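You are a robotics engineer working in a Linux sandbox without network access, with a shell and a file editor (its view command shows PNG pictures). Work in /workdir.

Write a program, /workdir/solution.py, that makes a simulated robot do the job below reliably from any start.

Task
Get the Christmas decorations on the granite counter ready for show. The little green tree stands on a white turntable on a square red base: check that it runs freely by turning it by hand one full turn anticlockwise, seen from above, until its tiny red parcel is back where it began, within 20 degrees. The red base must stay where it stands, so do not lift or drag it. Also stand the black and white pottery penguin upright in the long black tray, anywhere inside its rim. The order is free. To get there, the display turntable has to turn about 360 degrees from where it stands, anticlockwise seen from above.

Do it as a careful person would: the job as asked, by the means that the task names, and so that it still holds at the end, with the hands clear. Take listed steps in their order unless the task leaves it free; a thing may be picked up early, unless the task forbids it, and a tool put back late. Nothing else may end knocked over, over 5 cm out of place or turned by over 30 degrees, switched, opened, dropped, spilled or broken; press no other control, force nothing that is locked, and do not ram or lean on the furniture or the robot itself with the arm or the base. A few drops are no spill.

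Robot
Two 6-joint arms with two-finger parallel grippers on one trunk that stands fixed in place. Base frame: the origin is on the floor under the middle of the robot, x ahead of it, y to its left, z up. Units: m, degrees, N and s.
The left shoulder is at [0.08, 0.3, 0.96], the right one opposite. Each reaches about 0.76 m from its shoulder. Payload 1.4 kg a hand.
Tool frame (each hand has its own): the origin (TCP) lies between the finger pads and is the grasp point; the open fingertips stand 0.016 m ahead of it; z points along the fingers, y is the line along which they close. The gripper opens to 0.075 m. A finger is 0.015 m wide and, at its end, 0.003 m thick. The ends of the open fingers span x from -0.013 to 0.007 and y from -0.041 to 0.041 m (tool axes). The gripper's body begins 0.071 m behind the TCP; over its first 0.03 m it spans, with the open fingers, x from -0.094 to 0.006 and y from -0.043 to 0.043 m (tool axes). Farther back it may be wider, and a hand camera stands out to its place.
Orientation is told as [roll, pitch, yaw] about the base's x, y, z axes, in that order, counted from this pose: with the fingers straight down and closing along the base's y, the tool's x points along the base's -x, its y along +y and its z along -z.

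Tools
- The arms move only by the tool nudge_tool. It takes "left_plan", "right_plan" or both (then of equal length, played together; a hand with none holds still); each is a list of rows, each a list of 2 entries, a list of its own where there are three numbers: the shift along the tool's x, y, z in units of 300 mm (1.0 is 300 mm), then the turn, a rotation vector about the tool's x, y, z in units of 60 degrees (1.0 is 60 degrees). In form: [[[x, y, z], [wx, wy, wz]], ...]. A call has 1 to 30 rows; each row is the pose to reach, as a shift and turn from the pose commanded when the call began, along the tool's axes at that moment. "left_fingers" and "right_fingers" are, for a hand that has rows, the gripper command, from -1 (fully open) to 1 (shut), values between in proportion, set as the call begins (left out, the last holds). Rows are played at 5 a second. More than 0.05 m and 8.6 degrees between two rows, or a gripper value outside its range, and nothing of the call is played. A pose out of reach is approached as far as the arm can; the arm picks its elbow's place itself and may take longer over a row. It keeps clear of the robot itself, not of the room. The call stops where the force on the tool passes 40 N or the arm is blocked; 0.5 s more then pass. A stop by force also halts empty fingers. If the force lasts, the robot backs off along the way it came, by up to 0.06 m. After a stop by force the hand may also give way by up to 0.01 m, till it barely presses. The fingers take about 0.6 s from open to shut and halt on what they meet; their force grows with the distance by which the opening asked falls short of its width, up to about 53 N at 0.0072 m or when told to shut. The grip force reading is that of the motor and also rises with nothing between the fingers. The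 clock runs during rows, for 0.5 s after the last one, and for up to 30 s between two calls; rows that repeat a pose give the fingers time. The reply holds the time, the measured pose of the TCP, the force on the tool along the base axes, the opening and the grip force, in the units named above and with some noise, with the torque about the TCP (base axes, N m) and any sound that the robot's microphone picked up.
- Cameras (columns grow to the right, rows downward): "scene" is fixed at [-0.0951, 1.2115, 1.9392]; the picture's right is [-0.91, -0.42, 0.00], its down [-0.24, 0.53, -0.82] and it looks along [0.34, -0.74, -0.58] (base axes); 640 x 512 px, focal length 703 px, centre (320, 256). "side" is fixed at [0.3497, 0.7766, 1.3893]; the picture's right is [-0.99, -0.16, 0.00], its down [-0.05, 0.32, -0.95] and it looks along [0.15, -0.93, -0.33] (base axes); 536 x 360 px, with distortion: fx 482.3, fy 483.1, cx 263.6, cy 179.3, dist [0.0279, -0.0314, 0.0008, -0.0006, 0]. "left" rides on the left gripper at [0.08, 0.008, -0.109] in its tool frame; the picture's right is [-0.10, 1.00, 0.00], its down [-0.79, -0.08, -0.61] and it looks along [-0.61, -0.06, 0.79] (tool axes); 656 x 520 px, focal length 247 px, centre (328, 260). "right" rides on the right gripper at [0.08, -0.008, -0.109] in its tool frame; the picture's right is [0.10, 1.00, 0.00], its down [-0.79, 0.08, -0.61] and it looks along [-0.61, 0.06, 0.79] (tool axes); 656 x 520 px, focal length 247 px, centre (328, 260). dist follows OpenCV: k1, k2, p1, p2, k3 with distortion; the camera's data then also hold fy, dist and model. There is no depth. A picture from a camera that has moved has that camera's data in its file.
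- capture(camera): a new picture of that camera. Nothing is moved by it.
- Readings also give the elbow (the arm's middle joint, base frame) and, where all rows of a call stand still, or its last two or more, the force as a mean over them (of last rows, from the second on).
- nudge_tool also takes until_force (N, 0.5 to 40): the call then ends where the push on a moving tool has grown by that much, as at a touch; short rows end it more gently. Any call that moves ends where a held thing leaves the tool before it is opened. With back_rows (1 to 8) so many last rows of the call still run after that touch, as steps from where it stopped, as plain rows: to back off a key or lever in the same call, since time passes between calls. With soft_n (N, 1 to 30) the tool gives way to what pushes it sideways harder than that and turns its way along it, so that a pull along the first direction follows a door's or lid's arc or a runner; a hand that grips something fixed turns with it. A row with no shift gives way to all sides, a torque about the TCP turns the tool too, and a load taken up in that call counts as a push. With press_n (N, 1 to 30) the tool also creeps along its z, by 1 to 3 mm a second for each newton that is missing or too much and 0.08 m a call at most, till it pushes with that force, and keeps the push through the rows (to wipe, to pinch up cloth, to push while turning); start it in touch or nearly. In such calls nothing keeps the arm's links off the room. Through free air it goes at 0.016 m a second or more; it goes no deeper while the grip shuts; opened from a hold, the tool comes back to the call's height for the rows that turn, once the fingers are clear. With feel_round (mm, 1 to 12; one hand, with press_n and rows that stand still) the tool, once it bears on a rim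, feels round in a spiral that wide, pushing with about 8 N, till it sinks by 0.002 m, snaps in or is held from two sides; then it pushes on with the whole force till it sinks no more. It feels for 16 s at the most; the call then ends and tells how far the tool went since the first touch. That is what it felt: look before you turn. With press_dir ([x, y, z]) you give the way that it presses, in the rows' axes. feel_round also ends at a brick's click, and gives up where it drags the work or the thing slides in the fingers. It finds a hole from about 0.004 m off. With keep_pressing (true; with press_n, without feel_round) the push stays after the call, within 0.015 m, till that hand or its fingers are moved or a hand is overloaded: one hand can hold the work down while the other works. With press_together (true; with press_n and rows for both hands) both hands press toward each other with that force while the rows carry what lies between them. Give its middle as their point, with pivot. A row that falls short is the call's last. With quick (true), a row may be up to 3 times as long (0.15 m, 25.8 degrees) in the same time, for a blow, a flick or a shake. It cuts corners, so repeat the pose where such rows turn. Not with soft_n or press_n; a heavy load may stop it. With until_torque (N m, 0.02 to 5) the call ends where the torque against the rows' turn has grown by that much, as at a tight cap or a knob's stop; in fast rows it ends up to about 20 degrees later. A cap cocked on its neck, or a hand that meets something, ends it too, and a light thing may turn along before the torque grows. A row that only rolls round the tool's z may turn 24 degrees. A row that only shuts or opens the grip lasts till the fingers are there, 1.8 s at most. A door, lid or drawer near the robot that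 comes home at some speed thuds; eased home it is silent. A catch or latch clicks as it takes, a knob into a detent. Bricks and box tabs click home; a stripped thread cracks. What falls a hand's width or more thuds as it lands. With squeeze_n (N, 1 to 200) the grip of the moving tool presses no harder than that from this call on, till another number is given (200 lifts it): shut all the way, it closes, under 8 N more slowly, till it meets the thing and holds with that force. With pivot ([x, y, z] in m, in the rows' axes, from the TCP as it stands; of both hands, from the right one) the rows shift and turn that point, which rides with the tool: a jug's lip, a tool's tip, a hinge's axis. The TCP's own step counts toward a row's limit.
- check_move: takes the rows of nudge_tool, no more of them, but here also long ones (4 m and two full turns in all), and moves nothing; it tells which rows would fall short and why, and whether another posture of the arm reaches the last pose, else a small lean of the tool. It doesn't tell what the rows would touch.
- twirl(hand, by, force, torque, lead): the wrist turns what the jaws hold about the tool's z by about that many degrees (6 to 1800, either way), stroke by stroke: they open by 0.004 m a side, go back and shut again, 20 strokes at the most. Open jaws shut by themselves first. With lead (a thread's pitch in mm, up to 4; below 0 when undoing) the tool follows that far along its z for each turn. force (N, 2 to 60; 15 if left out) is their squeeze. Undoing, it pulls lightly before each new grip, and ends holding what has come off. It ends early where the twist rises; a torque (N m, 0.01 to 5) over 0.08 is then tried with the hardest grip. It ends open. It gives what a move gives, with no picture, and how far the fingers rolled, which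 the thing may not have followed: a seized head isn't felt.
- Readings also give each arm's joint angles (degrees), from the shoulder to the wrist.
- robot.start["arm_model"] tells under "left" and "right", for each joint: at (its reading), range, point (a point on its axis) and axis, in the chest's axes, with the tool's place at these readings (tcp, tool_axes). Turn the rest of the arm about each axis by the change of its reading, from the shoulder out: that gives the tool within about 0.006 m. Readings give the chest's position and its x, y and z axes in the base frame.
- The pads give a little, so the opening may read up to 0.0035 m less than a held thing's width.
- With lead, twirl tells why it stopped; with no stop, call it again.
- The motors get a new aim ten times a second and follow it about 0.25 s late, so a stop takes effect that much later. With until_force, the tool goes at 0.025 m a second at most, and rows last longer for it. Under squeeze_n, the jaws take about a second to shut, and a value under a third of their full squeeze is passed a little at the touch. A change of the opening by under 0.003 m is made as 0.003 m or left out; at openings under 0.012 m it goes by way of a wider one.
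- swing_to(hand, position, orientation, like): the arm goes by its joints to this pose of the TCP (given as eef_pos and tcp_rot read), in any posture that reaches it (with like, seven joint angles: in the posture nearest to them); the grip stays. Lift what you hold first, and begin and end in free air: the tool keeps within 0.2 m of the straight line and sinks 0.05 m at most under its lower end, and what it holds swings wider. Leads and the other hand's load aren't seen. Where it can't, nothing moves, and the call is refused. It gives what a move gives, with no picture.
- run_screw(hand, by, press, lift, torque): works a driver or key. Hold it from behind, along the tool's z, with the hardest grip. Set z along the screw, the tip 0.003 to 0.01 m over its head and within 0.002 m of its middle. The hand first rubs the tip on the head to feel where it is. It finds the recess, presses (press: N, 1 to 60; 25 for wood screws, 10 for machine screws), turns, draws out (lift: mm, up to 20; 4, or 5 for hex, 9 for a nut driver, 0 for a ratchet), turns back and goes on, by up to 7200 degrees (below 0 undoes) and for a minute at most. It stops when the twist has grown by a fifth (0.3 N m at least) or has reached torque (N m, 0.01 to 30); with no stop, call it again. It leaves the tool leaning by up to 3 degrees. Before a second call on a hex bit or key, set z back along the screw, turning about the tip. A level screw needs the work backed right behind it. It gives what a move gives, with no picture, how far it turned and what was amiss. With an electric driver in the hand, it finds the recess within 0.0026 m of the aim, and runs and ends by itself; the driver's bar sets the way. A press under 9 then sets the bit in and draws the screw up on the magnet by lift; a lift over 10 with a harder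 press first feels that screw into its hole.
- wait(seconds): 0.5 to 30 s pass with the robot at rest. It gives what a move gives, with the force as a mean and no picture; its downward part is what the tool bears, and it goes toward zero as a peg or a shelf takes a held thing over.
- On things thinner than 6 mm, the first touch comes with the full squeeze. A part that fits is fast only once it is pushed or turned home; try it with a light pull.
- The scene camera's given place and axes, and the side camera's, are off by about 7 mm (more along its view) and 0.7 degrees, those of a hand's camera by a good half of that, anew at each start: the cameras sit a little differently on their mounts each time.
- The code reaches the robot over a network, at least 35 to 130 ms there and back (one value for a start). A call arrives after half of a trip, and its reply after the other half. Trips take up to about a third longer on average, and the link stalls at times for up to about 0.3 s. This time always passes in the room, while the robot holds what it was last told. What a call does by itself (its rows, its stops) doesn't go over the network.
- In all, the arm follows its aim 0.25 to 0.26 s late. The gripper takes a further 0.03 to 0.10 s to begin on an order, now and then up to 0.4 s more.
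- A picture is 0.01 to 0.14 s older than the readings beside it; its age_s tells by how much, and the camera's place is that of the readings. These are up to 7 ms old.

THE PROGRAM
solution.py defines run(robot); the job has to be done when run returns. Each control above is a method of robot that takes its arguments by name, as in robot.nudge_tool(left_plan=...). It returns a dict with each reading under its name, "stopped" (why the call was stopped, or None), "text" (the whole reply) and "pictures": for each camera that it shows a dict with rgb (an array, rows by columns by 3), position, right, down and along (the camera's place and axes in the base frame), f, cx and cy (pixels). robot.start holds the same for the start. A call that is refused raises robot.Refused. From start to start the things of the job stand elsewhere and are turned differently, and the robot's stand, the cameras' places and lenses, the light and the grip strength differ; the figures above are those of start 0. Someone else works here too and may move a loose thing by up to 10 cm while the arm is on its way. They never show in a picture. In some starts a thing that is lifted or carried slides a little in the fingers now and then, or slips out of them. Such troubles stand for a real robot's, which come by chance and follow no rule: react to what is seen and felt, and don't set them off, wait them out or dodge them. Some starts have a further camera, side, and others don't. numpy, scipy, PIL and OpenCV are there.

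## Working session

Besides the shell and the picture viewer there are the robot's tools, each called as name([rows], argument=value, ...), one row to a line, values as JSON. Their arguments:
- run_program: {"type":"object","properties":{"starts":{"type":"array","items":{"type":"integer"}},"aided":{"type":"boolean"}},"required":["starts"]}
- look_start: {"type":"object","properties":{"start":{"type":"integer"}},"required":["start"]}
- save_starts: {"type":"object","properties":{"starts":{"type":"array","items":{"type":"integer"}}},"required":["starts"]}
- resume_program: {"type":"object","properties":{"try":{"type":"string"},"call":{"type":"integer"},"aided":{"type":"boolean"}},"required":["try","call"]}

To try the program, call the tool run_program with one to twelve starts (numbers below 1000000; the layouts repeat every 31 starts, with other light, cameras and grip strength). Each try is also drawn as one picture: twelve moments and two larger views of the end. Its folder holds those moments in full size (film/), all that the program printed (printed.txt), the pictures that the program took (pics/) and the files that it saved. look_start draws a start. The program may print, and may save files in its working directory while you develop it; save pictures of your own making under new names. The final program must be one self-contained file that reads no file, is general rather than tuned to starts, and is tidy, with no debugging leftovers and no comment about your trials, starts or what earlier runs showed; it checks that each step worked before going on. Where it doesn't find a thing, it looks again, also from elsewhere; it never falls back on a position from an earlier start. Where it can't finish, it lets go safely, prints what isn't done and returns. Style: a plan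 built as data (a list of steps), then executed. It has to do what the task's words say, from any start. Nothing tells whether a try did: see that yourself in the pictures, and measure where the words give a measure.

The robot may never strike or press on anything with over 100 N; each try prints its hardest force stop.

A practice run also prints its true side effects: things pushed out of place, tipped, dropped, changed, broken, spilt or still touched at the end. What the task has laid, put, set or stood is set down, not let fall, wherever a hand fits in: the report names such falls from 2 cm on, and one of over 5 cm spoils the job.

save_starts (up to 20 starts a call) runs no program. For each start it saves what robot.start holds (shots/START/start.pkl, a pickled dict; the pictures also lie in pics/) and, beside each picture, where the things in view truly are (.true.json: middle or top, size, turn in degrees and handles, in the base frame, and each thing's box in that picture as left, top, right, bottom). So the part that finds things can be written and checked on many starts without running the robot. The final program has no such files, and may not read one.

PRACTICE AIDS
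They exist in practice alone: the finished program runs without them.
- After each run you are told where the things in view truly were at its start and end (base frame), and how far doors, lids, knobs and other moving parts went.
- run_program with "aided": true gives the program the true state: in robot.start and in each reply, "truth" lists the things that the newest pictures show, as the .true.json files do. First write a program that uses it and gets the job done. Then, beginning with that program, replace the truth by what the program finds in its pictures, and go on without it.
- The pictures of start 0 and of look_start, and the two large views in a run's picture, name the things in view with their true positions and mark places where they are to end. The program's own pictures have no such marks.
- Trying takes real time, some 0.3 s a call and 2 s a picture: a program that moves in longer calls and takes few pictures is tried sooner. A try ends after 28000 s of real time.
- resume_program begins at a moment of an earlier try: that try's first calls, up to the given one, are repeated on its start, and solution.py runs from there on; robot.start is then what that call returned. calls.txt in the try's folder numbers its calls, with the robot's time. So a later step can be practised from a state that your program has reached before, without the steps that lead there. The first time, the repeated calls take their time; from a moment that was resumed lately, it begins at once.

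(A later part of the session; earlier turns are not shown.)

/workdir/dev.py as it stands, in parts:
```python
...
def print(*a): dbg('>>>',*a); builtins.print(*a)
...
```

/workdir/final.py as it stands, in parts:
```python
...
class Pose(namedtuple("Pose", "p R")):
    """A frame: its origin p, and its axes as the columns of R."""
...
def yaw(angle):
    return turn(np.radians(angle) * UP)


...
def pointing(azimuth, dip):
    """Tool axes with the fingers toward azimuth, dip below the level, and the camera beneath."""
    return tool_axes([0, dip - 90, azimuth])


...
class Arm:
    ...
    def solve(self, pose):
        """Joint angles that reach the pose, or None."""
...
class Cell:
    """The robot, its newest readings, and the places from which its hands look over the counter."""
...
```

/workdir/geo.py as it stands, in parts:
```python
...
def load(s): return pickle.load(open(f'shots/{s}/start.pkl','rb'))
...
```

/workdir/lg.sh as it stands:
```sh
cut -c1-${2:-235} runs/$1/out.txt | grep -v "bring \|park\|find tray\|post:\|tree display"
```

```bash
cd /workdir && cat src/f_penguin.py src/g_plan.py
```

```text
# ---------------------------------------------------------------- moving the penguin

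# short: by how much the pads stop short of the head's middle; sides: how far from it each open finger is
Grasp = namedtuple("Grasp", "arm azimuth dip short sides")


def gap(thing, pose, middles, radii):
    """The least gap between some balls and the thing's blocks."""
    points, (low, high) = pose.to_local(middles)[..., None, :], np.transpose(thing.blocks, (1, 0, 2))
    outside = np.maximum(low - points, points - high)
    return ((np.linalg.norm(np.maximum(outside, 0), axis=-1) + np.minimum(outside.max(-1), 0)).min(-1) - radii).min()


class Penguin:
    """Takes the penguin by its head, carries it low over the rim and sets it down in the tray."""

    WIDE = FULL_OPENING / 2             # clears the beak whichever way it points
    SIDES = [(WIDE, WIDE), (WIDE, 0.029), (0.029, WIDE), (WIDE, 0.024), (0.024, WIDE), (0.026, 0.026)]
    DIPS = [22, 19, 16, 13, 10, 7, 4, 1]
    SHORTS = [0.07, 0.042, 0.032, 0.026, 0.022, 0.019, 0.016, 0.013, 0.01, 0.007, 0.004, 0]
    SHORTEST_HOLD = 0.022               # a grasp that stops any shorter can't hold, but may be worth a closer look
    BEAK_COST = 200                     # how much it counts against a grasp that a finger would bear on the beak
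    SQUEEZE = 30
    SHUT = 2 * HEAD_RADIUS - 0.004      # fingers that shut no farther can't flick a slipping head away
    HOVER = 0.037                       # how far above their hold the open fingers pass over the head
    CARRY_HEIGHT = TRAY_RIM + 0.012
    SAG = np.array([0, 1.25, 0.75, 2.65, 0, 0])     # by how much each joint gives under the penguin's weight

    def __init__(self, cell):
        self.cell = cell
        self.arm = self.grasp = None
        self.penguin = self.tray = None
        self.neighbours = {}
        self.spot, self.failed = np.zeros(3), []    # the penguin's place by the tray, and the grasps that failed there
        self.origin = self.goal = self.in_hand = self.level_hand = None
        self.close_by = self.missing = False

    # ---- choosing the grasp

    def fingers_round(self, grasp):
        """The tool's pose with the head between the open fingers; a level hand takes it a little higher."""
        R = self.penguin.squared().R @ pointing(grasp.azimuth, grasp.dip)
        head = PAD + [np.interp(grasp.dip, [7, 16], [0.007, 0]), np.subtract(*grasp.sides) / 2, grasp.short]
        return Pose(self.penguin.to_base(HEAD) - R @ head, R)

    def way_in(self, grasp):
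        """The stages before the hold, as shifts from it: the hand comes in high, wide of its tight side, and then down."""
        wide = grasp.sides[1] - grasp.sides[0]
        stages = np.array([[-0.11, wide, 0.06], [-0.05, wide, self.HOVER], [0, wide, self.HOVER], [0, 0, self.HOVER]])
        return stages @ (self.penguin.squared().R @ yaw(grasp.azimuth)).T

    def place(self, grasp):
        """Where the way back from the grasp crosses the tray's middle line, but well clear of its ends."""
        start, way = self.tray.to_local(self.penguin.p), heading(grasp.azimuth) @ self.tray.R
        return self.tray.to_base([np.clip(start[0] - start[1] * way[0] / way[1], -0.11, 0.11), 0, TRAY_FLOOR])

    def way_out(self, grasp):
        across = self.place(grasp) - self.penguin.p
        return np.array([share * across + self.CARRY_HEIGHT * UP for share in np.linspace(0.2, 1, 5)] + [across])

    def obstacles(self):
        return [(TRAY, self.tray)] + [(thing, self.tray.squared().carrying(pose)) for thing, pose in self.neighbours.values()]

    def gaps(self, grasp):
        """By each obstacle: the room that the hand has on its way in and out, and the room that the penguin has."""
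        finger = FINGER_BALLS + [0, sum(grasp.sides) / 2, 0, 0]
        balls = np.vstack([finger, finger * [1, -1, 1, 1], BODY_BALLS])
        stages = [*self.way_in(grasp), np.zeros(3)]
        way_in, way_out = np.linspace(stages[:-1], stages[1:], 5).reshape(-1, 3), self.way_out(grasp)
        hand = self.fingers_round(grasp).to_base(balls[:, :3]) + np.vstack([way_in, way_out])[:, None]
        load = self.penguin.p + 0.04 * UP + way_out
        return [(gap(*obstacle, hand, balls[:, 3]), gap(*obstacle, load, 0.032)) for obstacle in self.obstacles()]

    def in_reach(self, grasp):
        pose = self.fingers_round(grasp)
        return grasp.arm.reaches(pose.shifted(max(0.005 - grasp.short, 0) * heading(grasp.arm.azimuth_to(pose.p))))

    def grasps_from(self, arm, azimuth, sides):
        """The deepest grasp within reach at each dip, down to a dip that takes in the whole head."""
        grasps = []
        for dip in self.DIPS:
            grasps += list(takewhile(self.in_reach, (Grasp(arm, azimuth, dip, short, sides) for short in self.SHORTS)))[-1:]
            if grasps and grasps[-1].short == 0:
                break
        return grasps

    def drawback(self, grasp):
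        """Grows as a grasp gets tight for room, narrow, stretched, slanted, close to the beak or like one that failed."""
        pose = self.fingers_round(grasp)
        room = sum(2000 * max(0.01 - hand, 0) + 100 * max(0.03 - hand, 0) + 700 * max(-load, 0) for hand, load in self.gaps(grasp))
        narrow = 30000 * np.sum(np.subtract(self.WIDE, grasp.sides) ** 2)
        short = np.interp(grasp.short, [0, 0.013, 0.019, self.SHORTEST_HOLD, self.SHORTS[0]], [0, 9, 30, 60, 780])
        stretch = short - 0.2 * grasp.dip + 20 * np.linalg.norm(pose.p - grasp.arm.pivots[0])
        slant = 0.05 * abs(grasp.azimuth) + 0.05 * abs(grasp.azimuth - grasp.arm.azimuth_to(pose.p))
        _, aside, ahead = (self.penguin.R @ (BEAK_TIP - HEAD)) @ pose.R
        beak = self.BEAK_COST * max(abs(aside) - HEAD_RADIUS, 0) + 400 * max(abs(aside) + 0.003 - grasp.sides[int(aside > 0)], 0)
        alike = [max(15 - abs(grasp.azimuth - other.azimuth) - 2 * abs(grasp.dip - other.dip), 0)
                 for other in self.failed if other.arm is grasp.arm]
        return room + narrow + stretch + slant + beak * (ahead + grasp.short < PAD_CORNER[2]) + sum(alike) + 6 * len(alike) ** 3

    def choose_grasp(self, arms, azimuths=range(-42, 43, 6), openings=SIDES):
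        ways = [way for arm in arms for azimuth in azimuths for way in self.grasps_from(arm, azimuth, openings[0])]
        if not ways:
            raise Trouble("the penguin is out of reach")
        self.grasp = min((way._replace(sides=sides) for way in ways for sides in openings), key=self.drawback)
        self.arm = self.grasp.arm

    def take_in(self, view, penguin, tray):
        """Note where everything stands; a neighbour that this picture doesn't show keeps its place by the tray."""
        counter = tray.squared()
        self.tray, self.penguin = tray, penguin
        if np.linalg.norm(counter.to_local(self.penguin.p) - self.spot) > 0.04:
            self.spot, self.failed = counter.to_local(self.penguin.p), []
        for thing, pose in ((DISPLAY, find(view, DISPLAY)), (POST, post_near(view, counter, self.penguin.p))):
            if pose is not None:
                self.neighbours[thing.name] = thing, counter.inverse().carrying(pose)

    def near_lookout(self):
        middle = (self.tray.p + self.place(self.grasp)) / 2
        azimuth = 0.6 * self.arm.azimuth_to(middle)
        return self.arm.within_reach(Pose(middle - 0.16 * heading(azimuth) + 0.22 * UP, pointing(azimuth, LOOKOUT_DIP)), 0.1)

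    def look_over(self, arms, first=()):
        view, (penguin, tray) = self.cell.seek([PENGUIN, TRAY], arms, first)
        self.missing = False
        self.take_in(view, standing_on(view, penguin, tray.squared(), 0), tray)
        self.choose_grasp(arms)

    def look(self, within):
        _, self.penguin = self.arm.look_at(PENGUIN, self.penguin, within)

    # ---- steps

    def survey(self):
        """Look over the counter, then again from closer with the hand that will take the penguin."""
        self.missing = True
        self.look_over([self.cell.right, self.cell.left])
        self.look_over([self.arm], first=[self.near_lookout()])

    def approach(self):
        """Come up over the head in stages, keeping grasp and goal in step with where the readings put the penguin."""
        arm, first_seen, tray = self.arm, self.penguin, self.tray
        self.close_by, self.origin = True, None
        stages = [(20, 0.055 if self.failed else 0.038, [-12, -6, 0, 6, 12]), (0, CLOSE, [0]), (0, 0.018, [0])]
        for stage, (least_dip, within, swerves) in enumerate(stages):
            grasp = self.grasp._replace(dip=max(self.grasp.dip, least_dip))
            arm.steer(self.fingers_round(grasp).shifted(self.way_in(grasp)[stage]), opening=sum(grasp.sides), pace=0.015)
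            self.look(within)
            self.tray = self.penguin.squared().carrying(first_seen.squared().inverse().carrying(tray))
            self.choose_grasp([arm], np.add(grasp.azimuth, swerves), [grasp.sides])
        if self.grasp.short > self.SHORTEST_HOLD:
            raise Trouble(f"the penguin is out of the {arm.side} arm's reach")
        self.goal = tray.to_base(self.tray.to_local(self.place(self.grasp))) + (self.penguin.p - first_seen.p) * [0.7, 0.7, 1]

    def reach_head(self):
        """Lower the fingers round the head. Small steps stick and jump, so a miss is mended by coming down anew."""
        arm, aim = self.arm, self.fingers_round(self.grasp)
        wanted = aim.to_local(self.penguin.to_base(HEAD))
        for tolerance in (0.005, 0.006, 0.007, 0.008):
            arm.steer(aim.shifted(self.way_in(self.grasp)[-1]), aim, pace=0.008)
            if np.linalg.norm(arm.within_reach(aim).p - arm.tool.p) > 0.016:
                raise Trouble("something holds the hand back")
            self.look(within=0.015)
            head = arm.tool.to_local(self.penguin.to_base(HEAD))
            off_pads = np.linalg.norm(np.maximum(head - PAD_CORNER, 0)[::2])
            if np.all(np.abs(head - wanted) < tolerance) and off_pads < 0.0095:
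                self.origin = self.penguin.p
                return
            aim = aim.shifted(0.6 * arm.tool.R @ (head - wanted))
        raise Trouble("can't get the fingers round the penguin's head")

    def grip(self):
        arm = self.arm
        self.in_hand, self.level_hand = arm.tool.inverse().carrying(self.penguin), arm.tool.R
        arm.set_fingers(self.SHUT, squeeze_n=self.SQUEEZE)
        self.look_at_load()

    def lift(self):
        self.bring_foot(self.origin + self.CARRY_HEIGHT * UP, aside=0.04, below=0.006, pace=0.01)

    def carry(self):
        """Cross the rim in one even move."""
        self.bring_foot(np.r_[self.goal[:2], self.origin[2] + self.CARRY_HEIGHT], aside=0.014, below=0.02, pace=0.022)

    def set_down(self):
        """Lower the penguin till the hand sinks no more, and let the tray take its whole weight."""
        self.arm.steer(self.hand_for(self.goal), sag=self.SAG, pace=0.006)
        self.lower()
        self.look_at_load()
        if self.penguin.p[2] - self.goal[2] > 0.011:
            raise Trouble("the penguin doesn't come to rest where it should")

    def let_go(self):
        arm = self.arm
        if self.in_hand is not None:
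            arm.set_fingers(max(sum(self.grasp.sides), arm.opening + 0.012))
            self.in_hand = None
        above = arm.tool.shifted(self.HOVER * UP)
        arm.steer(above, above.shifted(0.02 * UP - 0.06 * heading(self.grasp.azimuth)), pace=0.012)
        self.close_by = False

    def check_tray(self):
        view, (penguin, tray) = self.cell.seek([PENGUIN, TRAY], [self.arm])
        place = tray.to_local(standing_on(view, penguin, tray, TRAY_FLOOR).p)
        if np.any(np.abs(place[:2]) > TRAY_INSIDE - 0.02):
            raise Trouble("the penguin is not inside the rim")
        print(f"The penguin stands in the tray, {1000 * abs(place[1]):.0f} mm from its middle line.")

    def put_back(self):
        """Set the penguin down where it stood, or else straight below."""
        self.goal = self.origin
        if not attempt([self.carry]):
            self.goal = np.r_[self.penguin.p[:2], self.origin[2]]
        if self.holding():
            self.set_down()

    def withdraw(self):
        if self.close_by and self.origin is None:
            self.failed.append(self.grasp)
        if self.holding():
            attempt([self.put_back])
        if self.close_by:
            self.let_go()
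        self.cell.park_all()

    # ---- the penguin in the hand

    def holding(self):
        return self.in_hand is not None and self.arm.opening > self.SHUT + 0.002

    def look_at_load(self):
        """Find how the penguin hangs in the fingers; if the picture doesn't tell, it hangs as before."""
        if not self.holding():
            raise Trouble("the penguin is not in the fingers")
        tool = self.arm.tool
        expected = tool.carrying(self.in_hand)
        self.penguin = follow(self.arm.look(), PENGUIN, expected, shift=(0.003, 0.003, 0.006), lean=2) or expected
        self.in_hand = tool.inverse().carrying(self.penguin)

    def hand_for(self, foot):
        """The tool's pose that puts the penguin's foot there, with the hand turned as when it took hold."""
        return self.arm.within_reach(Pose(foot - self.level_hand @ self.in_hand.p, self.level_hand))

    def bring_foot(self, foot, aside, below, pace):
        """Move the penguin till its foot is seen there, or no farther aside or below than given."""
        miss = np.zeros(3)
        for _ in range(3):
            goal = self.hand_for(foot)
            self.arm.steer(goal.shifted(-miss), sag=self.SAG, pace=pace)
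            miss += self.arm.tool.p - goal.p
            self.look_at_load()
            error = self.penguin.p - foot
            if np.all(np.abs(error[:2]) < aside) and -below < error[2] < 0.025:
                return
        raise Trouble("can't bring the penguin to where it has to go")

    def lower(self):
        arm, stalls = self.arm, 0
        for _ in range(20):
            height = arm.tool.p[2]
            arm.move(arm.aim.shifted(-0.005 * UP))
            stalls = stalls + 1 if height - arm.tool.p[2] < 0.0015 else 0
            if stalls == 2:
                break
        arm.move(arm.within_reach(arm.tool))


class FallenPenguin(Penguin):
    """Takes a penguin that has toppled by its head, so lightly that it swings upright as it rises."""

    SIDES = [(side, side) for side in (Penguin.WIDE, 0.032, 0.027)]
    DIPS = [72, 65, 58, 52, 47, 43, 39, 35, 31]
    SHORTS = [0.009, 0.004, 0]
    BEAK_COST = 1500
    SQUEEZE = 12

    def __init__(self, cell):
        super().__init__(cell)
        self.axis = None

    # ---- choosing the grasp

    def fingers_round(self, grasp):
        """The hand is rolled so that its fingers close across the penguin's axis."""
        _, aside, ahead = pointing(grasp.azimuth, grasp.dip).T
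        across = normalised(np.cross(self.axis, ahead))
        across *= np.sign(across @ aside)
        R = np.column_stack([np.cross(across, ahead), across, ahead])
        return Pose(self.penguin.to_base(HEAD) - R @ (PAD + [0, 0, grasp.short]), R)

    def way_in(self, grasp):
        return np.outer([-0.09, -0.065, -0.04], pointing(grasp.azimuth, grasp.dip)[:, 2])

    def place(self, grasp):
        return self.tray.to_base([np.clip(self.tray.to_local(self.penguin.to_base(HEAD / 2))[0], -0.11, 0.11), 0, TRAY_FLOOR])

    def way_out(self, grasp):
        return np.array([HEAD])

    def obstacles(self):
        return super().obstacles() + [(FALLEN_PENGUIN, self.penguin)]

    def grasps_from(self, arm, azimuth, sides):
        grasps = (Grasp(arm, azimuth, dip, short, sides) for dip in self.DIPS for short in self.SHORTS)
        return [grasp for grasp in filter(self.in_reach, grasps)
                if arm.reaches(self.fingers_round(grasp).shifted(self.way_in(grasp)[0]))]

    def look_over(self, arms, first=()):
        for view in self.cell.views(arms, first):
            tray = find(view, TRAY)
            penguin = tray and lying_by(view, tray)
            if penguin:
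                self.axis = penguin.R[:, 2]
                self.take_in(view, penguin, tray)
                return self.choose_grasp(arms)
        raise Trouble("can't find the penguin lying by the tray either")

    def look(self, within):
        """The tray is kept in step with where the readings put the penguin."""
        before, self.penguin = self.penguin, track(self.arm.look(), FALLEN_PENGUIN, self.penguin, within)
        self.tray = self.tray.shifted(self.penguin.to_base(HEAD) - before.to_base(HEAD))

    # ---- steps

    def approach(self):
        self.close_by, self.origin = True, None
        for stage, within in zip(self.way_in(self.grasp), (0.04, CLOSE, CLOSE)):
            self.arm.steer(self.fingers_round(self.grasp).shifted(stage), opening=sum(self.grasp.sides), pace=0.015)
            self.look(within)

    def lift(self):
        """Raise the head over the tray, and choose the hand's dip by how far the penguin is seen to hang askew."""
        arm, head, place = self.arm, self.in_hand.to_base(HEAD), self.place(self.grasp)
        azimuth, self.origin = 0.6 * arm.azimuth_to(place), None
        for R in (pointing(azimuth, 38), pointing(azimuth, 0)):
            arm.steer(Pose(place + HEAD + self.CARRY_HEIGHT * UP - R @ head, R), sag=self.SAG, pace=0.012)
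        view, upright = arm.look(), R.T @ yaw(azimuth + 90 - bearing(self.in_hand.R[1]))
        swings = [turn(np.radians([0, angle, 0])) @ upright for angle in range(-48, 49, 12)]
        hanging = max((fit(view, PENGUIN, arm.tool.carrying(Pose(head - swing @ HEAD, swing)), (14, 9, 6, 4, 3, 2, 2), lean=10)
                       for swing in swings), key=merit)
        self.in_hand = arm.tool.inverse().carrying(hanging.pose)
        dip = np.degrees(np.arctan2(-self.in_hand.R[2, 2], -self.in_hand.R[0, 2]))
        if hanging.quality < 0.4 or not -20 < dip < 55:
            raise Trouble("the penguin doesn't swing upright")
        self.level_hand = pointing(azimuth, np.clip(dip, 2, 42))
        self.grasp, self.origin, self.goal = self.grasp._replace(azimuth=azimuth), place, place

    def put_back(self):
        """A penguin that hasn't swung upright is laid down as it lay."""
        if self.origin is None:
            self.arm.steer(self.fingers_round(self.grasp), pace=0.012)
        else:
            super().put_back()


# ---------------------------------------------------------------- the plan

# A job is taken up while its goal is open and `when` holds; `back_off` follows whether or not it worked.
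Job = namedtuple("Job", "goal steps back_off when", defaults=[lambda: True])
ROUNDS = 8


def make_plan(cell):
    turntable, penguin, fallen = Turntable(cell), Penguin(cell), FallenPenguin(cell)
    return [
        Job("turn the turntable one full turn anticlockwise",
            steps=[turntable.find_display, turntable.reach_tree, turntable.turn_round, turntable.check_base],
            back_off=turntable.withdraw),
        Job("stand the penguin in the tray",
            steps=[penguin.survey, penguin.approach, penguin.reach_head, penguin.grip, penguin.lift,
                   penguin.carry, penguin.set_down, penguin.let_go, penguin.check_tray],
            back_off=penguin.withdraw),
        Job("stand the penguin in the tray",
            steps=[fallen.survey, fallen.approach, fallen.reach_head, fallen.grip, fallen.lift,
                   fallen.carry, fallen.set_down, fallen.let_go, fallen.check_tray],
            back_off=fallen.withdraw, when=lambda: penguin.missing),
    ]


def attempt(steps):
    for step in steps:
        try:
            step()
        except Trouble as trouble:
            print(f"{step.__name__.replace('_', ' ').capitalize()}: {trouble}.")
            return False
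    return True


def run(robot):
    plan = make_plan(Cell(robot))
    open_goals = {job.goal for job in plan}
    for job in plan * ROUNDS:
        if job.goal in open_goals and job.when():
            if attempt(job.steps):
                open_goals.remove(job.goal)
            if not (attempt([job.back_off]) or attempt([job.back_off])):
                break
    for goal in sorted(open_goals):
        print(f"Not done: {goal}.")
```

```bash
cd /workdir && cat k1.py; cat dev.py; cat x12.py x17.py; cat resume_from.txt; sh lg.sh 073_start262 215 | tail -30; cat runs/073_start262/calls.txt | tail -30
```

```text
import pickle
exec(open('final.py').read())
np.set_printoptions(precision=4,suppress=True,linewidth=170)
class R: start=pickle.load(open('runs/073_start262/start.pkl','rb'))
c=Cell(R); a=c.right
print(a.pivots,a.axes,a.limits,a.rest_joints,a.rest_tool,sep='\n')
print(R.start['arm_model']['right']['range'])
from scipy.optimize import minimize
rng=np.random.default_rng(0)
for z in (0.96,0.98,1.0,1.035):
  for el in (None,30):
    best=None
    for k in range(12):
        lim=a.limits.T.copy()
        if el: lim[2,0]=max(lim[2,0],el)
        x0=rng.uniform(*lim.T)
        def f(j):
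            t=a.chain(j)[0]; return -np.linalg.norm((t.p-a.pivots[0])[:2])+300*(t.p[2]-z)**2
        r=minimize(lambda j:f(j*50),x0/50,bounds=lim/50)
        if best is None or r.fun<best.fun: best=r
    t=a.chain(best.x*50)[0]; print(z,el,round(-best.fun,4),(best.x*50).round(),'dip',np.degrees(np.arcsin(-t.R[2,2])).round(),'xaxis',t.R[:,0])


# ---- development logging (not part of the final program)
import pickle, builtins, traceback
np.set_printoptions(precision=4,suppress=True,linewidth=200)
_f=open('out.txt','w'); _LOG=[]; _TRUTH={}
def dbg(*a): builtins.print(*a,file=_f,flush=True)
def print(*a): dbg('>>>',*a); builtins.print(*a)
def _step():
    return '/'.join(f.name for f in traceback.extract_stack() if f.name in dir(Turntable)+dir(Penguin)+dir(Cell) and not f.name.startswith('_'))
class _Proxy:
    def __init__(s,r): s._r=r; s.start=r.start; s.Refused=r.Refused; s.n=0
    def __getattr__(s,k):
        def call(**kw):
            r=getattr(s._r,k)(**kw); s.n+=1; s.last=r
            for t in r.get('truth') or []: _TRUTH[t['name']]=t
            return r
        return call
_play=Arm.play
def _logplay(self,poses,options):
    try: _play(self,poses,options)
    finally:
        r=self.cell.readings; h=self.side; T=self.tool; A=poses[-1]
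        dbg(f"#{self.cell.robot.n} t={r['t']} {_step()} {h[0]} at {T.p} dip {np.degrees(np.arcsin(-T.R[2,2])):.0f} az {bearing(T.R[:,2]):.0f} lag {((T.p-A.p)*1000).round(1)} {np.degrees(turn_between(A.R,T.R)).round(1)} F {r[h+'_wrist_force']} w {r[h+'_width']} g {r[h+'_grasp_force']} el {r[h+'_joint angles'][3]}",r['stopped'] or '',*[l for l in r['text'].split('\n') if 'sound' in l or 'heard' in l])
Arm.play=_logplay
_look=Arm.look
def _loglook(self):
    v=_look(self); v.arm=self
    _LOG.append((_step(),self.side,dict(self.cell.readings,**self.cell.robot.last),self.cell.robot.n)); return v
Arm.look=_loglook
def _logged(fn,name):
    def g(view,thing,*a,**k):
        p=fn(view,thing,*a,**k); T=_TRUTH.get({'tree display':'turning tree display','penguin':'pottery penguin','tray':'long black tray'}.get(thing.name),{})
        s=f"    {name} {thing.name}: "
        if p is None: s+='NONE'
        else:
            s+=f"{p.p} tilt {np.degrees(np.arccos(p.R[2,2])):.0f} q {fit(view,thing,p,(2,)).quality:.2f} l {likeness_at(view,thing,p):.2f}"
            if thing is PENGUIN: s+=f" yaw {wrap(bearing(p.R[:,0])+90):.0f} head in tool {((view.arm.tool.to_local(p.to_base(HEAD)))*1000).round(1)}"
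            if thing is DISPLAY: s+=f" tier in tool {((view.arm.tool.to_local(p.to_base([0,0,.1276])))*1000).round(1)}"
        dbg(s,'| true',T.get('centre'),T.get('yaw'),T.get('tilt')); return p
    return g
find=_logged(find,'find'); follow=_logged(follow,'follow')
_measure=Turntable.measure
def _logmeasure(self,*a):
    _measure(self,*a); dbg(f"    TURNED {self.turned:.1f} true",_TRUTH.get('display turntable',{}).get('now'),'base',_TRUTH.get('turning tree display',{}).get('centre'),_TRUTH.get('turning tree display',{}).get('tilt'))
Turntable.measure=_logmeasure
_move=Arm.move
_run=run
def run(robot):
    pickle.dump(robot.start,open('start.pkl','wb'))
    try: _run(_Proxy(robot))
    finally: pickle.dump(_LOG,open('log.pkl','wb'))
_choose=Penguin.choose_grasp
def _logchoose(self,*a):
    _choose(self,*a); g=self.grasp; P=self.neighbours.get(POST.name)
    dbg(f"    GRASP {self.arm.side} az {g.azimuth:.0f} dip {g.dip} short {g.short} gaps {(1000*np.array(self.gaps(g))).round().T.ravel()} sides {g.sides} penguin {self.penguin.p} yaw {bearing(self.penguin.R[:,0])+90:.0f} place {self.place(g)} post",P and (self.tray.squared().carrying(P[1]).p-self.penguin.p).round(3))
Penguin.choose_grasp=_logchoose

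_track=track
def track(view,thing,expected,within):
    T=_TRUTH.get('pottery penguin',{})
    try: p=_track(view,thing,expected,within)
    except Trouble: dbg('    track NONE'); raise
    dbg(f"    track c {p.to_base([0,0,.06])} moved {(1000*(p.to_base(HEAD)-expected.to_base(HEAD))).round()} axis {bearing(p.R[:,2]):.0f} tilt {np.degrees(np.arccos(p.R[2,2])):.0f} q {fit(view,thing,p,(2,)).quality:.2f} head in tool {((view.arm.tool.to_local(p.to_base(HEAD)))*1000).round(1)} | true",T.get('centre'),T.get('tilt')); return p
_lying=lying_by
def lying_by(view,tray):
    p=_lying(view,tray); T=_TRUTH.get('pottery penguin',{})
    dbg('    lying NONE' if p is None else f"    lying c {p.to_base([0,0,.06])} axis {bearing(p.R[:,2]):.0f} tilt {np.degrees(np.arccos(p.R[2,2])):.0f} q {fit(view,FALLEN_PENGUIN,p,(2,)).quality:.2f}",'| true',T.get('centre'),T.get('tilt')); return p
_flift=FallenPenguin.lift
def _logflift(self):
    try: _flift(self)
    finally:
        p=self.arm.tool.carrying(self.in_hand); T=_TRUTH.get('pottery penguin',{})
        dbg(f"    HANG dip {np.degrees(np.arctan2(-self.in_hand.R[2, 2], -self.in_hand.R[0, 2])):.0f} tilt {np.degrees(np.arccos(p.R[2,2])):.0f} head {(1000*self.in_hand.to_base(HEAD)).round()} | true",T.get('centre'),T.get('tilt'))
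_logflift.__name__='lift'; FallenPenguin.lift=_logflift


import re,glob
def resumed(robot):
    t=robot.start['t']
    def same(d):
        s=pickle.load(open(f"/workdir/runs/{d}/start.pkl",'rb'))
        return np.allclose(s['arm_model']['left']['tcp'],robot.start.get('arm_model',s['arm_model'])['left']['tcp'])
    ds=[l.split() for l in open('/workdir/resume_from.txt') if l.strip()]
    d=min(ds,key=lambda w:abs(float(w[1])-t))[0] if len(ds)>1 else ds[0][0]
    dbg('RESUMED',d,t)
    class R: start=pickle.load(open(f"/workdir/runs/{d}/start.pkl",'rb'))
    cell=Cell(R); cell.robot=robot; cell.readings=robot.start; pickle.dump(R.start,open('start.pkl','wb'))
    for a in (cell.left,cell.right):
        a.aim=a.tool
        ls=[m for m in (re.match(r'#\d+ t=(\S+) \S* %s at .* lag \[(.*?)\] \[(.*?)\].*'%a.side[0],l) for l in open(f'/workdir/runs/{d}/out.txt')) if m and float(m[1])<=t+.01]
        if ls and 'stopped' not in ls[-1][0]:
            m=ls[-1]; a.aim=Pose(a.tool.p-np.array(m[2].split(),float)/1000,turn(-np.radians(np.array(m[3].split(),float)))@a.tool.R)
        if a.tool.p[2]>1.02: cell.raised.add(a)
    return cell
_plan=make_plan; _main=_run; _Cell=Cell; ROUNDS=4
def make_plan(cell): return _plan(cell)[1:]
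def _run(robot):
    global Cell
    cell=resumed(robot); Cell=lambda r: cell
    class _C: pass
    try: _main(robot)
    finally: dbg('TRUTH',_TRUTH.get('pottery penguin'))
def _step():
    return '/'.join(f.name for f in traceback.extract_stack() if f.name in dir(Turntable)+dir(Penguin)+dir(_Cell) and not f.name.startswith('_'))
053_start3 109.7
053_start11 102.8
053_start12 104.7
053_start1 118.3
053_start9 140.9
040_start234 60.5
048_start67 160.8
038_start228 166.9
042_start234 60.1
    find penguin: [0.7283 0.0525 0.9724] tilt 1 q 1.00 l 0.80 yaw 81 head in tool [-203.4  146.4  334.8] | true None None None
    GRASP left az -12 dip 16 short 0.004 gaps [ 13. 150.  29.   8. 177.  45.] sides (0.0375, 0.0375) penguin [0.695  0.0327 0.9794] yaw 76 place [0.5352 0.0671 0.9909] post [-0.009 -0.091  0.005]
    find penguin: [0.676  0.0267 0.8876] tilt 5 q 0.97 l 0.89 yaw 73 head in tool [-42.4   7.4 382. ] | true None None None
    GRASP left az -18 dip 22 short 0 gaps [ 35. 125.  14.   8. 147.  28.] sides (0.029, 0.0375) penguin [0.6837 0.0261 0.8856] yaw 73 place [0.5417 0.0719 0.8914] post [-0.049 -0.073 -0.002]
#67 t=171.4 approach l at [0.5841 0.0681 1.0407] dip 25 az -18 lag [-2.  -0.6  4.9] [-0.2  0.1  0.2] F [-1.4, 0.9, 0.9] w 0.0662 g 0.1 el 85.3 
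    find penguin: [0.6882 0.0261 0.9087] tilt 5 q 0.90 l 0.67 yaw 71 head in tool [-22.3  -7.  122.4] | true None None None
    GRASP left az -18 dip 19 short 0 gaps [ 28. 123.  13.   8. 148.  27.] sides (0.029, 0.0375) penguin [0.6882 0.0261 0.9087] yaw 71 place [0.5466 0.0718 0.9219] post [-0.048 -0.073  0.001]
#69 t=178.8 approach l at [0.6544 0.0502 1.0466] dip 24 az -18 lag [-1.2 -2.1  4.4] [ 0.1 -0.5 -0.1] F [-7.0, 2.3, -2.7] w 0.0662 g 0.0 el 57.3 
    follow penguin: NONE | true None None None
    find penguin: [ 0.7812 -0.0043  0.9084] tilt 4 q 0.94 l 0.74 yaw 58 head in tool [-24.4 -10.9 147.9] | true None None None
>>> Approach: the penguin is no longer where it stood.
#71 t=186.3 withdraw/let_go l at [0.5992 0.0695 1.1019] dip 24 az -18 lag [ 4.   0.7 -6.3] [ 0.4  0.8 -0.2] F [6.1, -1.8, 3.6] w 0.0662 g 0.0 el 67.3 
    find penguin: [0.942  0.0903 0.9587] tilt 3 q 0.50 l 0.17 yaw -118 head in tool [-335.5  134.4  509.8] | true None None None
>>> Survey: the penguin is out of reach.
    find penguin: NONE | true None None None
    find penguin: [0.8755 0.0395 0.958 ] tilt 5 q 0.82 l 0.99 yaw 3 head in tool [-215. -122.  426.] | true None None None
>>> Survey: the penguin is out of reach.
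    find penguin: NONE | true None None None
    find penguin: [0.8972 0.0461 0.9518] tilt 5 q 0.71 l 0.89 yaw 5 head in tool [-224.3 -125.1  447.9] | true None None None
>>> Survey: the penguin is out of reach.
    find penguin: [0.9404 0.0683 0.9597] tilt 1 q 0.54 l 0.17 yaw -82 head in tool [-340.1  117.2  498.7] | true None None None
>>> Survey: the penguin is out of reach.
    find penguin: [0.9178 0.0583 0.9655] tilt 2 q 0.46 l 0.18 yaw -86 head in tool [-336.1  111.9  474.2] | true None None None
>>> Survey: the penguin is out of reach.
    find penguin: [0.9416 0.0694 0.96  ] tilt 2 q 0.44 l 0.18 yaw -161 head in tool [-342.4  117.6  499.1] | true None None None
>>> Survey: the penguin is out of reach.
    find penguin: NONE | true None None None
    find penguin: [0.8595 0.0356 0.9603] tilt 4 q 0.70 l 0.96 yaw 5 head in tool [-208.6 -118.1  414.9] | true None None None
>>> Survey: the penguin is out of reach.
>>> Not done: stand the penguin in the tray.
77 208.7 s nudge_tool
78 211.8 s nudge_tool
79 211.9 s capture
80 216.0 s nudge_tool
81 216.1 s capture
82 229.9 s nudge_tool
83 231.8 s nudge_tool
84 234.8 s nudge_tool
85 235.0 s capture
86 238.6 s nudge_tool
87 238.7 s capture
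88 249.9 s nudge_tool
89 251.8 s nudge_tool
90 254.9 s nudge_tool
91 255.0 s capture
92 265.0 s nudge_tool
93 266.9 s nudge_tool
94 269.9 s nudge_tool
95 270.1 s capture
96 280.5 s nudge_tool
97 282.4 s nudge_tool
98 285.5 s nudge_tool
99 285.7 s capture
100 294.3 s nudge_tool
101 296.1 s nudge_tool
102 299.2 s nudge_tool
103 299.4 s capture
104 303.1 s nudge_tool
105 303.3 s capture
106 315.5 s nudge_tool
```

```bash
cd /workdir && cat > k2.py <<'E'
import pickle
exec(open('final.py').read())
np.set_printoptions(precision=4,suppress=True,linewidth=170)
class R: start=pickle.load(open('runs/073_start262/start.pkl','rb'))
c=Cell(R); a=c.right
print(a.pivots,a.axes,a.limits,a.rest_joints,a.rest_tool,sep='\n')
def maxreach(dip,az,roll,z,el):
    lo,hi=0.6,0.85
    Rm=pointing(az,dip)@yaw(roll)
    def ok(r):
        j=a.solve(Pose(np.array([0.06+r,-0.3,z]),Rm)); return j is not None and j[2]>el
    if not ok(lo): return np.nan
    for _ in range(10):
        m=(lo+hi)/2
        if ok(m): lo=m
        else: hi=m
    return lo
for el in (30,14):
  for roll in (0,30,60,90,-30,-60,-90):
    print('el',el,'roll',roll)
    for dip in (22,13,7,1,-5,-12):
        print('  dip',dip,np.array([maxreach(dip,az,roll,1.035,el) for az in (-20,-10,0,10,20)]))
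E
python k2.py; cat runs/073_start262/printed.txt | tail; ls runs/073_start262 runs/046_start243; grep -n "penguin" runs/046_start243/out.txt | tail -30
```

```text
[[ 0.0599 -0.3     0.9192]
 [ 0.0795 -0.2962  0.9601]
 [ 0.1133 -0.2897  1.2218]
 [ 0.3424 -0.2455  1.1259]
 [ 0.3822 -0.2378  1.0525]
 [ 0.3439 -0.2449  1.0166]]
[[ 0.      0.      1.    ]
 [-0.1895  0.9819  0.    ]
 [-0.1895  0.9819  0.    ]
 [-0.1895  0.9819  0.    ]
 [-0.9818 -0.1895 -0.015 ]
 [ 0.0131  0.011  -0.9999]]
[[-148.  -88.    2.  -88.    2. -118.]
 [ 173.  118.  175.   88.  178.  118.]]
[ 10.92   7.49 118.63  53.02  89.52  10.95]
Pose(p=array([ 0.3017, -0.2434,  0.885 ]), R=array([[-0.9999,  0.0004,  0.0131],
       [ 0.0006,  0.9999,  0.011 ],
       [-0.0131,  0.011 , -0.9999]]))
el 30 roll 0
  dip 22 [0.682  0.6913 0.6945 0.6913 0.682 ]
  dip 13 [0.7133 0.7226 0.7257 0.7226 0.7133]
  dip 7 [0.7299 0.7394 0.7426 0.7394 0.7299]
  dip 1 [0.7426 0.7523 0.7555 0.7523 0.7426]
  dip -5 [0.7519 0.7614 0.7648 0.7614 0.7519]
  dip -12 [0.7572 0.7672 0.7707 0.7672 0.7572]
el 30 roll 30
  dip 22 [0.6955 0.7003 0.6986 0.6906 0.6764]
  dip 13 [0.7255 0.7306 0.7287 0.7206 0.7064]
  dip 7 [0.7414 0.746  0.7445 0.7365 0.7223]
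  dip 1 [0.7533 0.7582 0.7567 0.7487 0.7343]
  dip -5 [0.7616 0.7665 0.7648 0.7567 0.7426]
  dip -12 [0.766  0.7714 0.7697 0.7616 0.747 ]
el 30 roll 60
  dip 22 [0.7135 0.7152 0.7096 0.6977 0.6801]
  dip 13 [0.7401 0.7418 0.7365 0.7245 0.7069]
  dip 7 [0.7536 0.755  0.7499 0.7382 0.7206]
  dip 1 [0.7633 0.7648 0.7599 0.7482 0.7306]
  dip -5 [0.7692 0.7707 0.7653 0.7538 0.7362]
  dip -12 [0.7709 0.7724 0.7672 0.7555 0.7379]
el 30 roll 90
  dip 22 [0.7309 0.7313 0.725  0.7113 0.6916]
  dip 13 [0.7531 0.7536 0.747  0.7338 0.7145]
  dip 7 [0.7636 0.7636 0.757  0.7443 0.7252]
  dip 1 [0.7699 0.7699 0.7633 0.7504 0.7323]
  dip -5 [0.7724 0.7724 0.766  0.7531 0.7345]
  dip -12 [0.7704 0.7704 0.7638 0.7511 0.7326]
el 30 roll -30
  dip 22 [0.6764 0.6903 0.6984 0.7003 0.6955]
  dip 13 [0.7064 0.7206 0.7287 0.7306 0.7255]
  dip 7 [0.7223 0.7365 0.7445 0.746  0.7411]
  dip 1 [0.7343 0.7487 0.7567 0.7582 0.7533]
  dip -5 [0.7426 0.7567 0.7648 0.7665 0.7616]
  dip -12 [0.747  0.7616 0.7697 0.7714 0.766 ]
el 30 roll -60
  dip 22 [0.6801 0.6977 0.7096 0.7152 0.7135]
  dip 13 [0.7069 0.7245 0.7365 0.7418 0.7401]
  dip 7 [0.7206 0.7382 0.7499 0.755  0.7536]
  dip 1 [0.7306 0.7482 0.7597 0.7648 0.7633]
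  dip -5 [0.7362 0.7538 0.7653 0.7707 0.7692]
  dip -12 [0.7379 0.7555 0.7672 0.7724 0.7709]
el 30 roll -90
  dip 22 [0.6916 0.7113 0.725  0.7313 0.7309]
  dip 13 [0.7145 0.7338 0.747  0.7533 0.7531]
  dip 7 [0.7252 0.7443 0.757  0.7636 0.7636]
  dip 1 [0.7321 0.7504 0.7633 0.7699 0.7699]
  dip -5 [0.7345 0.7531 0.766  0.7724 0.7724]
  dip -12 [0.7326 0.7511 0.7638 0.7704 0.7704]
el 14 roll 0
  dip 22 [0.6879 0.6972 0.7001 0.6972 0.6879]
  dip 13 [0.7189 0.7282 0.7313 0.7282 0.7189]
  dip 7 [0.7355 0.7448 0.7479 0.7448 0.7355]
  dip 1 [0.7484 0.758  0.7611 0.758  0.7484]
  dip -5 [0.7575 0.767  0.7704 0.767  0.7575]
  dip -12 [0.7628 0.7729 0.776  0.7729 0.7628]
el 14 roll 30
  dip 22 [0.7016 0.7062 0.7042 0.6962 0.6823]
  dip 13 [0.7313 0.736  0.7343 0.7262 0.7121]
  dip 7 [0.747  0.7519 0.7501 0.7421 0.7279]
  dip 1 [0.7589 0.7638 0.7621 0.7541 0.7401]
  dip -5 [0.7672 0.7721 0.7704 0.7624 0.7482]
  dip -12 [0.7716 0.7768 0.7753 0.767  0.7526]
el 14 roll 60
  dip 22 [0.7194 0.7208 0.7155 0.7038 0.6859]
  dip 13 [0.746  0.7475 0.7421 0.7304 0.7128]
  dip 7 [0.7594 0.7606 0.7555 0.7438 0.7265]
  dip 1 [0.7689 0.7704 0.765  0.7536 0.7362]
  dip -5 [0.7746 0.776  0.7709 0.7594 0.7418]
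  dip -12 [0.7763 0.778  0.7729 0.7611 0.7436]
el 14 roll 90
  dip 22 [0.7367 0.7372 0.7306 0.7172 0.6977]
  dip 13 [0.7587 0.7592 0.7526 0.7394 0.7204]
  dip 7 [0.7689 0.7692 0.7628 0.7497 0.7309]
  dip 1 [0.7753 0.7755 0.7689 0.7562 0.7375]
  dip -5 [0.7777 0.778  0.7714 0.7587 0.7401]
  dip -12 [0.7758 0.7758 0.7692 0.7565 0.7379]
el 14 roll -30
  dip 22 [0.6823 0.6962 0.7042 0.706  0.7016]
  dip 13 [0.7121 0.7262 0.7343 0.736  0.7313]
  dip 7 [0.7279 0.7421 0.7501 0.7519 0.747 ]
  dip 1 [0.7401 0.7541 0.7621 0.7638 0.7589]
  dip -5 [0.7482 0.7624 0.7704 0.7721 0.7672]
  dip -12 [0.7526 0.767  0.7753 0.7768 0.7716]
el 14 roll -60
  dip 22 [0.6857 0.7038 0.7155 0.7208 0.7194]
  dip 13 [0.7128 0.7304 0.7421 0.7472 0.746 ]
  dip 7 [0.7265 0.7438 0.7555 0.7606 0.7592]
  dip 1 [0.7362 0.7536 0.765  0.7704 0.7689]
  dip -5 [0.7418 0.7594 0.7709 0.776  0.7746]
  dip -12 [0.7436 0.7611 0.7729 0.778  0.7763]
el 14 roll -90
  dip 22 [0.6977 0.7172 0.7306 0.7372 0.7365]
  dip 13 [0.7204 0.7394 0.7526 0.7592 0.7587]
  dip 7 [0.7309 0.7497 0.7626 0.7692 0.7689]
  dip 1 [0.7375 0.7562 0.7689 0.7755 0.7753]
  dip -5 [0.7401 0.7587 0.7714 0.778  0.7777]
  dip -12 [0.7379 0.7565 0.7692 0.7758 0.7758]
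The turntable has turned by 361 degrees; its base is 3 mm from where it stood.
Approach: the penguin is no longer where it stood.
Survey: the penguin is out of reach.
Survey: the penguin is out of reach.
Survey: the penguin is out of reach.
Survey: the penguin is out of reach.
Survey: the penguin is out of reach.
Survey: the penguin is out of reach.
Survey: the penguin is out of reach.
Not done: stand the penguin in the tray.
runs/046_start243:
calls.txt
film
film.png
log.pkl
out.txt
pics
printed.txt
solution.py
start.pkl

runs/073_start262:
calls.txt
film
film.png
log.pkl
out.txt
pics
printed.txt
solution.py
start.pkl
198:    find penguin: [0.7888 0.0638 0.9156] tilt 4 q 0.92 l 0.55 yaw -152 head in tool [  1.3   6.  164.3] | true None None None
199:    GRASP left az -24 dip 1 short 0.022 gaps [-22. 127.  61.   8. 148.  80.] sides (0.0375, 0.0375) penguin [0.7888 0.0638 0.9156] yaw 208 place [0.6125 0.1335 0.9344] post [-0.052 -0.117 -0.003]
201:    follow penguin: [0.7941 0.0622 0.9193] tilt 3 q 0.89 l 0.22 yaw -151 head in tool [38.7 -0.5 74.6] | true None None None
202:    GRASP left az -24 dip 1 short 0.022 gaps [-22. 127.  61.   8. 148.  80.] sides (0.0375, 0.0375) penguin [0.7941 0.0622 0.9193] yaw 209 place [0.6174 0.1323 0.9311] post [-0.052 -0.117 -0.004]
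204:    follow penguin: [0.7941 0.0594 0.9214] tilt 3 q 0.86 l 0.34 yaw -151 head in tool [38.8 -2.  36.3] | true None None None
205:    GRASP left az -24 dip 1 short 0.026 gaps [-21. 127.  62.   8. 147.  80.] sides (0.0375, 0.0375) penguin [0.7941 0.0594 0.9214] yaw 209 place [0.6175 0.1293 0.9345] post [-0.052 -0.117 -0.005]
206:>>> Approach: the penguin is out of the left arm's reach.
211:    find penguin: [0.805  0.043  0.9673] tilt 2 q 1.00 l 0.88 yaw -142 head in tool [-245.9  123.2  394.6] | true None None None
214:    GRASP left az -12 dip 1 short 0.042 gaps [-17. 107.  65.   8. 138.  75.] sides (0.0375, 0.0375) penguin [0.8149 0.0468 0.966 ] yaw 215 place [0.6175 0.0887 0.9595] post [-0.054 -0.124 -0.001]
218:    find penguin: [0.7866 0.0623 0.9079] tilt 4 q 0.96 l 0.80 yaw -150 head in tool [-84.8  55.9 358.2] | true None None None
221:    GRASP left az -18 dip 16 short 0.013 gaps [  8. 100.  54.   8. 123.  76.] sides (0.0375, 0.0375) penguin [0.7649 0.0637 0.924 ] yaw 207 place [0.5882 0.121  0.9251] post [-0.05  -0.117 -0.007]
223:    find penguin: [0.7903 0.0625 0.9151] tilt 4 q 0.93 l 0.48 yaw -152 head in tool [  6.2  11.  170.8] | true None None None
224:    GRASP left az -12 dip 1 short 0.022 gaps [-16. 116.  55.   8. 143.  73.] sides (0.0375, 0.0375) penguin [0.7903 0.0625 0.9151] yaw 208 place [0.6137 0.0992 0.9319] post [-0.05  -0.117 -0.003]
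226:    follow penguin: [0.7904 0.0615 0.9192] tilt 3 q 0.89 l 0.44 yaw -151 head in tool [39.3  0.4 71.3] | true None None None
227:    GRASP left az -12 dip 1 short 0.022 gaps [-16. 116.  55.   8. 143.  73.] sides (0.0375, 0.0375) penguin [0.7904 0.0615 0.9192] yaw 209 place [0.6137 0.0985 0.9329] post [-0.05  -0.116 -0.004]
229:    follow penguin: [0.7915 0.064  0.9212] tilt 4 q 0.88 l 0.49 yaw -150 head in tool [41.5  1.7 34.7] | true None None None
230:    GRASP left az -12 dip 1 short 0.026 gaps [-12. 116.  56.   8. 143.  73.] sides (0.0375, 0.0375) penguin [0.7915 0.064  0.9212] yaw 210 place [0.6149 0.1008 0.9371] post [-0.05  -0.116 -0.004]
231:>>> Approach: the penguin is out of the left arm's reach.
236:    find penguin: [0.8126 0.0465 0.966 ] tilt 2 q 0.96 l 0.92 yaw -143 head in tool [-250.9  126.1  400.9] | true None None None
239:    GRASP left az -24 dip 1 short 0.042 gaps [-20.  71.  75.   8. 118.  80.] sides (0.0375, 0.0375) penguin [0.8148 0.0473 0.9663] yaw 215 place [0.6183 0.1107 0.9596] post [-0.053 -0.124 -0.002]
243:    find penguin: [0.7889 0.0613 0.9049] tilt 5 q 0.97 l 0.66 yaw -151 head in tool [-87.6  41.1 364.7] | true None None None
246:    GRASP left az -18 dip 16 short 0.016 gaps [ 10. 101.  56.   8. 126.  76.] sides (0.0375, 0.0375) penguin [0.7649 0.0633 0.922 ] yaw 206 place [0.5883 0.1205 0.9235] post [-0.05  -0.116 -0.006]
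248:    find penguin: [0.7904 0.0618 0.9146] tilt 4 q 0.93 l 0.50 yaw -152 head in tool [  4.9   9.2 172.5] | true None None None
249:    GRASP left az -24 dip 1 short 0.022 gaps [-22.  75.  60.   8. 113.  79.] sides (0.0375, 0.0375) penguin [0.7904 0.0618 0.9146] yaw 208 place [0.6149 0.1299 0.9327] post [-0.05  -0.116 -0.003]
251:    follow penguin: [0.7941 0.0621 0.9193] tilt 3 q 0.91 l 0.18 yaw -151 head in tool [38.2  0.9 73. ] | true None None None
252:    GRASP left az -24 dip 1 short 0.022 gaps [-22.  75.  60.   8. 114.  79.] sides (0.0375, 0.0375) penguin [0.7941 0.0621 0.9193] yaw 209 place [0.6182 0.1306 0.9318] post [-0.05  -0.116 -0.004]
254:    follow penguin: [0.7934 0.0602 0.9213] tilt 4 q 0.85 l 0.35 yaw -151 head in tool [40.8 -2.1 35.1] | true None None None
255:    GRASP left az -24 dip 1 short 0.026 gaps [-20.  74.  62.   8. 113.  80.] sides (0.0375, 0.0375) penguin [0.7934 0.0602 0.9213] yaw 209 place [0.6176 0.1285 0.9363] post [-0.05  -0.116 -0.005]
256:>>> Approach: the penguin is out of the left arm's reach.
259:>>> Not done: stand the penguin in the tray.
```

```bash
cd /workdir && ls runs/073_start262/pics | tail -22; ls runs/073_start262/film; sed -n 60,80p runs/073_start262/calls.txt; sed -n 60,100p runs/046_start243/calls.txt
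```

```text
091_left.json
091_left.png
098_right.json
098_right.png
103_right.json
103_right.png
105_right.json
105_right.png
110_right.json
110_right.png
112_right.json
112_right.png
117_right.json
117_right.png
122_right.json
122_right.png
127_right.json
127_right.png
132_right.json
132_right.png
134_right.json
134_right.png
00_0s.png
01_20s.png
02_41s.png
03_57s.png
04_76s.png
05_96s.png
06_122s.png
07_158s.png
08_196s.png
09_230s.png
10_281s.png
11_316s.png
60 132.3 s nudge_tool
61 135.5 s nudge_tool
62 135.6 s capture
63 148.4 s nudge_tool
64 154.7 s nudge_tool
65 158.4 s nudge_tool
66 158.6 s capture
67 171.4 s nudge_tool
68 171.5 s capture
69 178.8 s nudge_tool
70 178.9 s capture
71 186.3 s nudge_tool
72 191.5 s nudge_tool
73 193.4 s nudge_tool
74 196.5 s nudge_tool
75 196.6 s capture
76 206.8 s nudge_tool
77 208.7 s nudge_tool
78 211.8 s nudge_tool
79 211.9 s capture
80 216.0 s nudge_tool
60 151.7 s nudge_tool
61 151.8 s capture
62 159.8 s nudge_tool
63 159.8 s capture
64 165.9 s nudge_tool
65 171.2 s nudge_tool
66 173.4 s nudge_tool
67 176.4 s nudge_tool
68 176.4 s capture
69 185.6 s nudge_tool
70 191.9 s nudge_tool
71 195.8 s nudge_tool
72 195.8 s capture
73 207.2 s nudge_tool
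74 207.3 s capture
75 214.2 s nudge_tool
76 214.2 s capture
77 218.4 s nudge_tool
78 218.4 s capture
79 224.5 s nudge_tool
80 230.2 s nudge_tool
81 231.9 s nudge_tool
82 235.0 s nudge_tool
83 235.0 s capture
84 243.3 s nudge_tool
85 249.7 s nudge_tool
86 253.5 s nudge_tool
87 253.5 s capture
88 264.6 s nudge_tool
89 264.7 s capture
90 270.9 s nudge_tool
91 270.9 s capture
92 274.8 s nudge_tool
93 274.9 s capture
94 280.1 s nudge_tool
95 285.7 s nudge_tool
96 287.5 s nudge_tool
97 290.5 s nudge_tool
98 290.5 s capture
99 299.2 s nudge_tool
100 305.4 s nudge_tool
```

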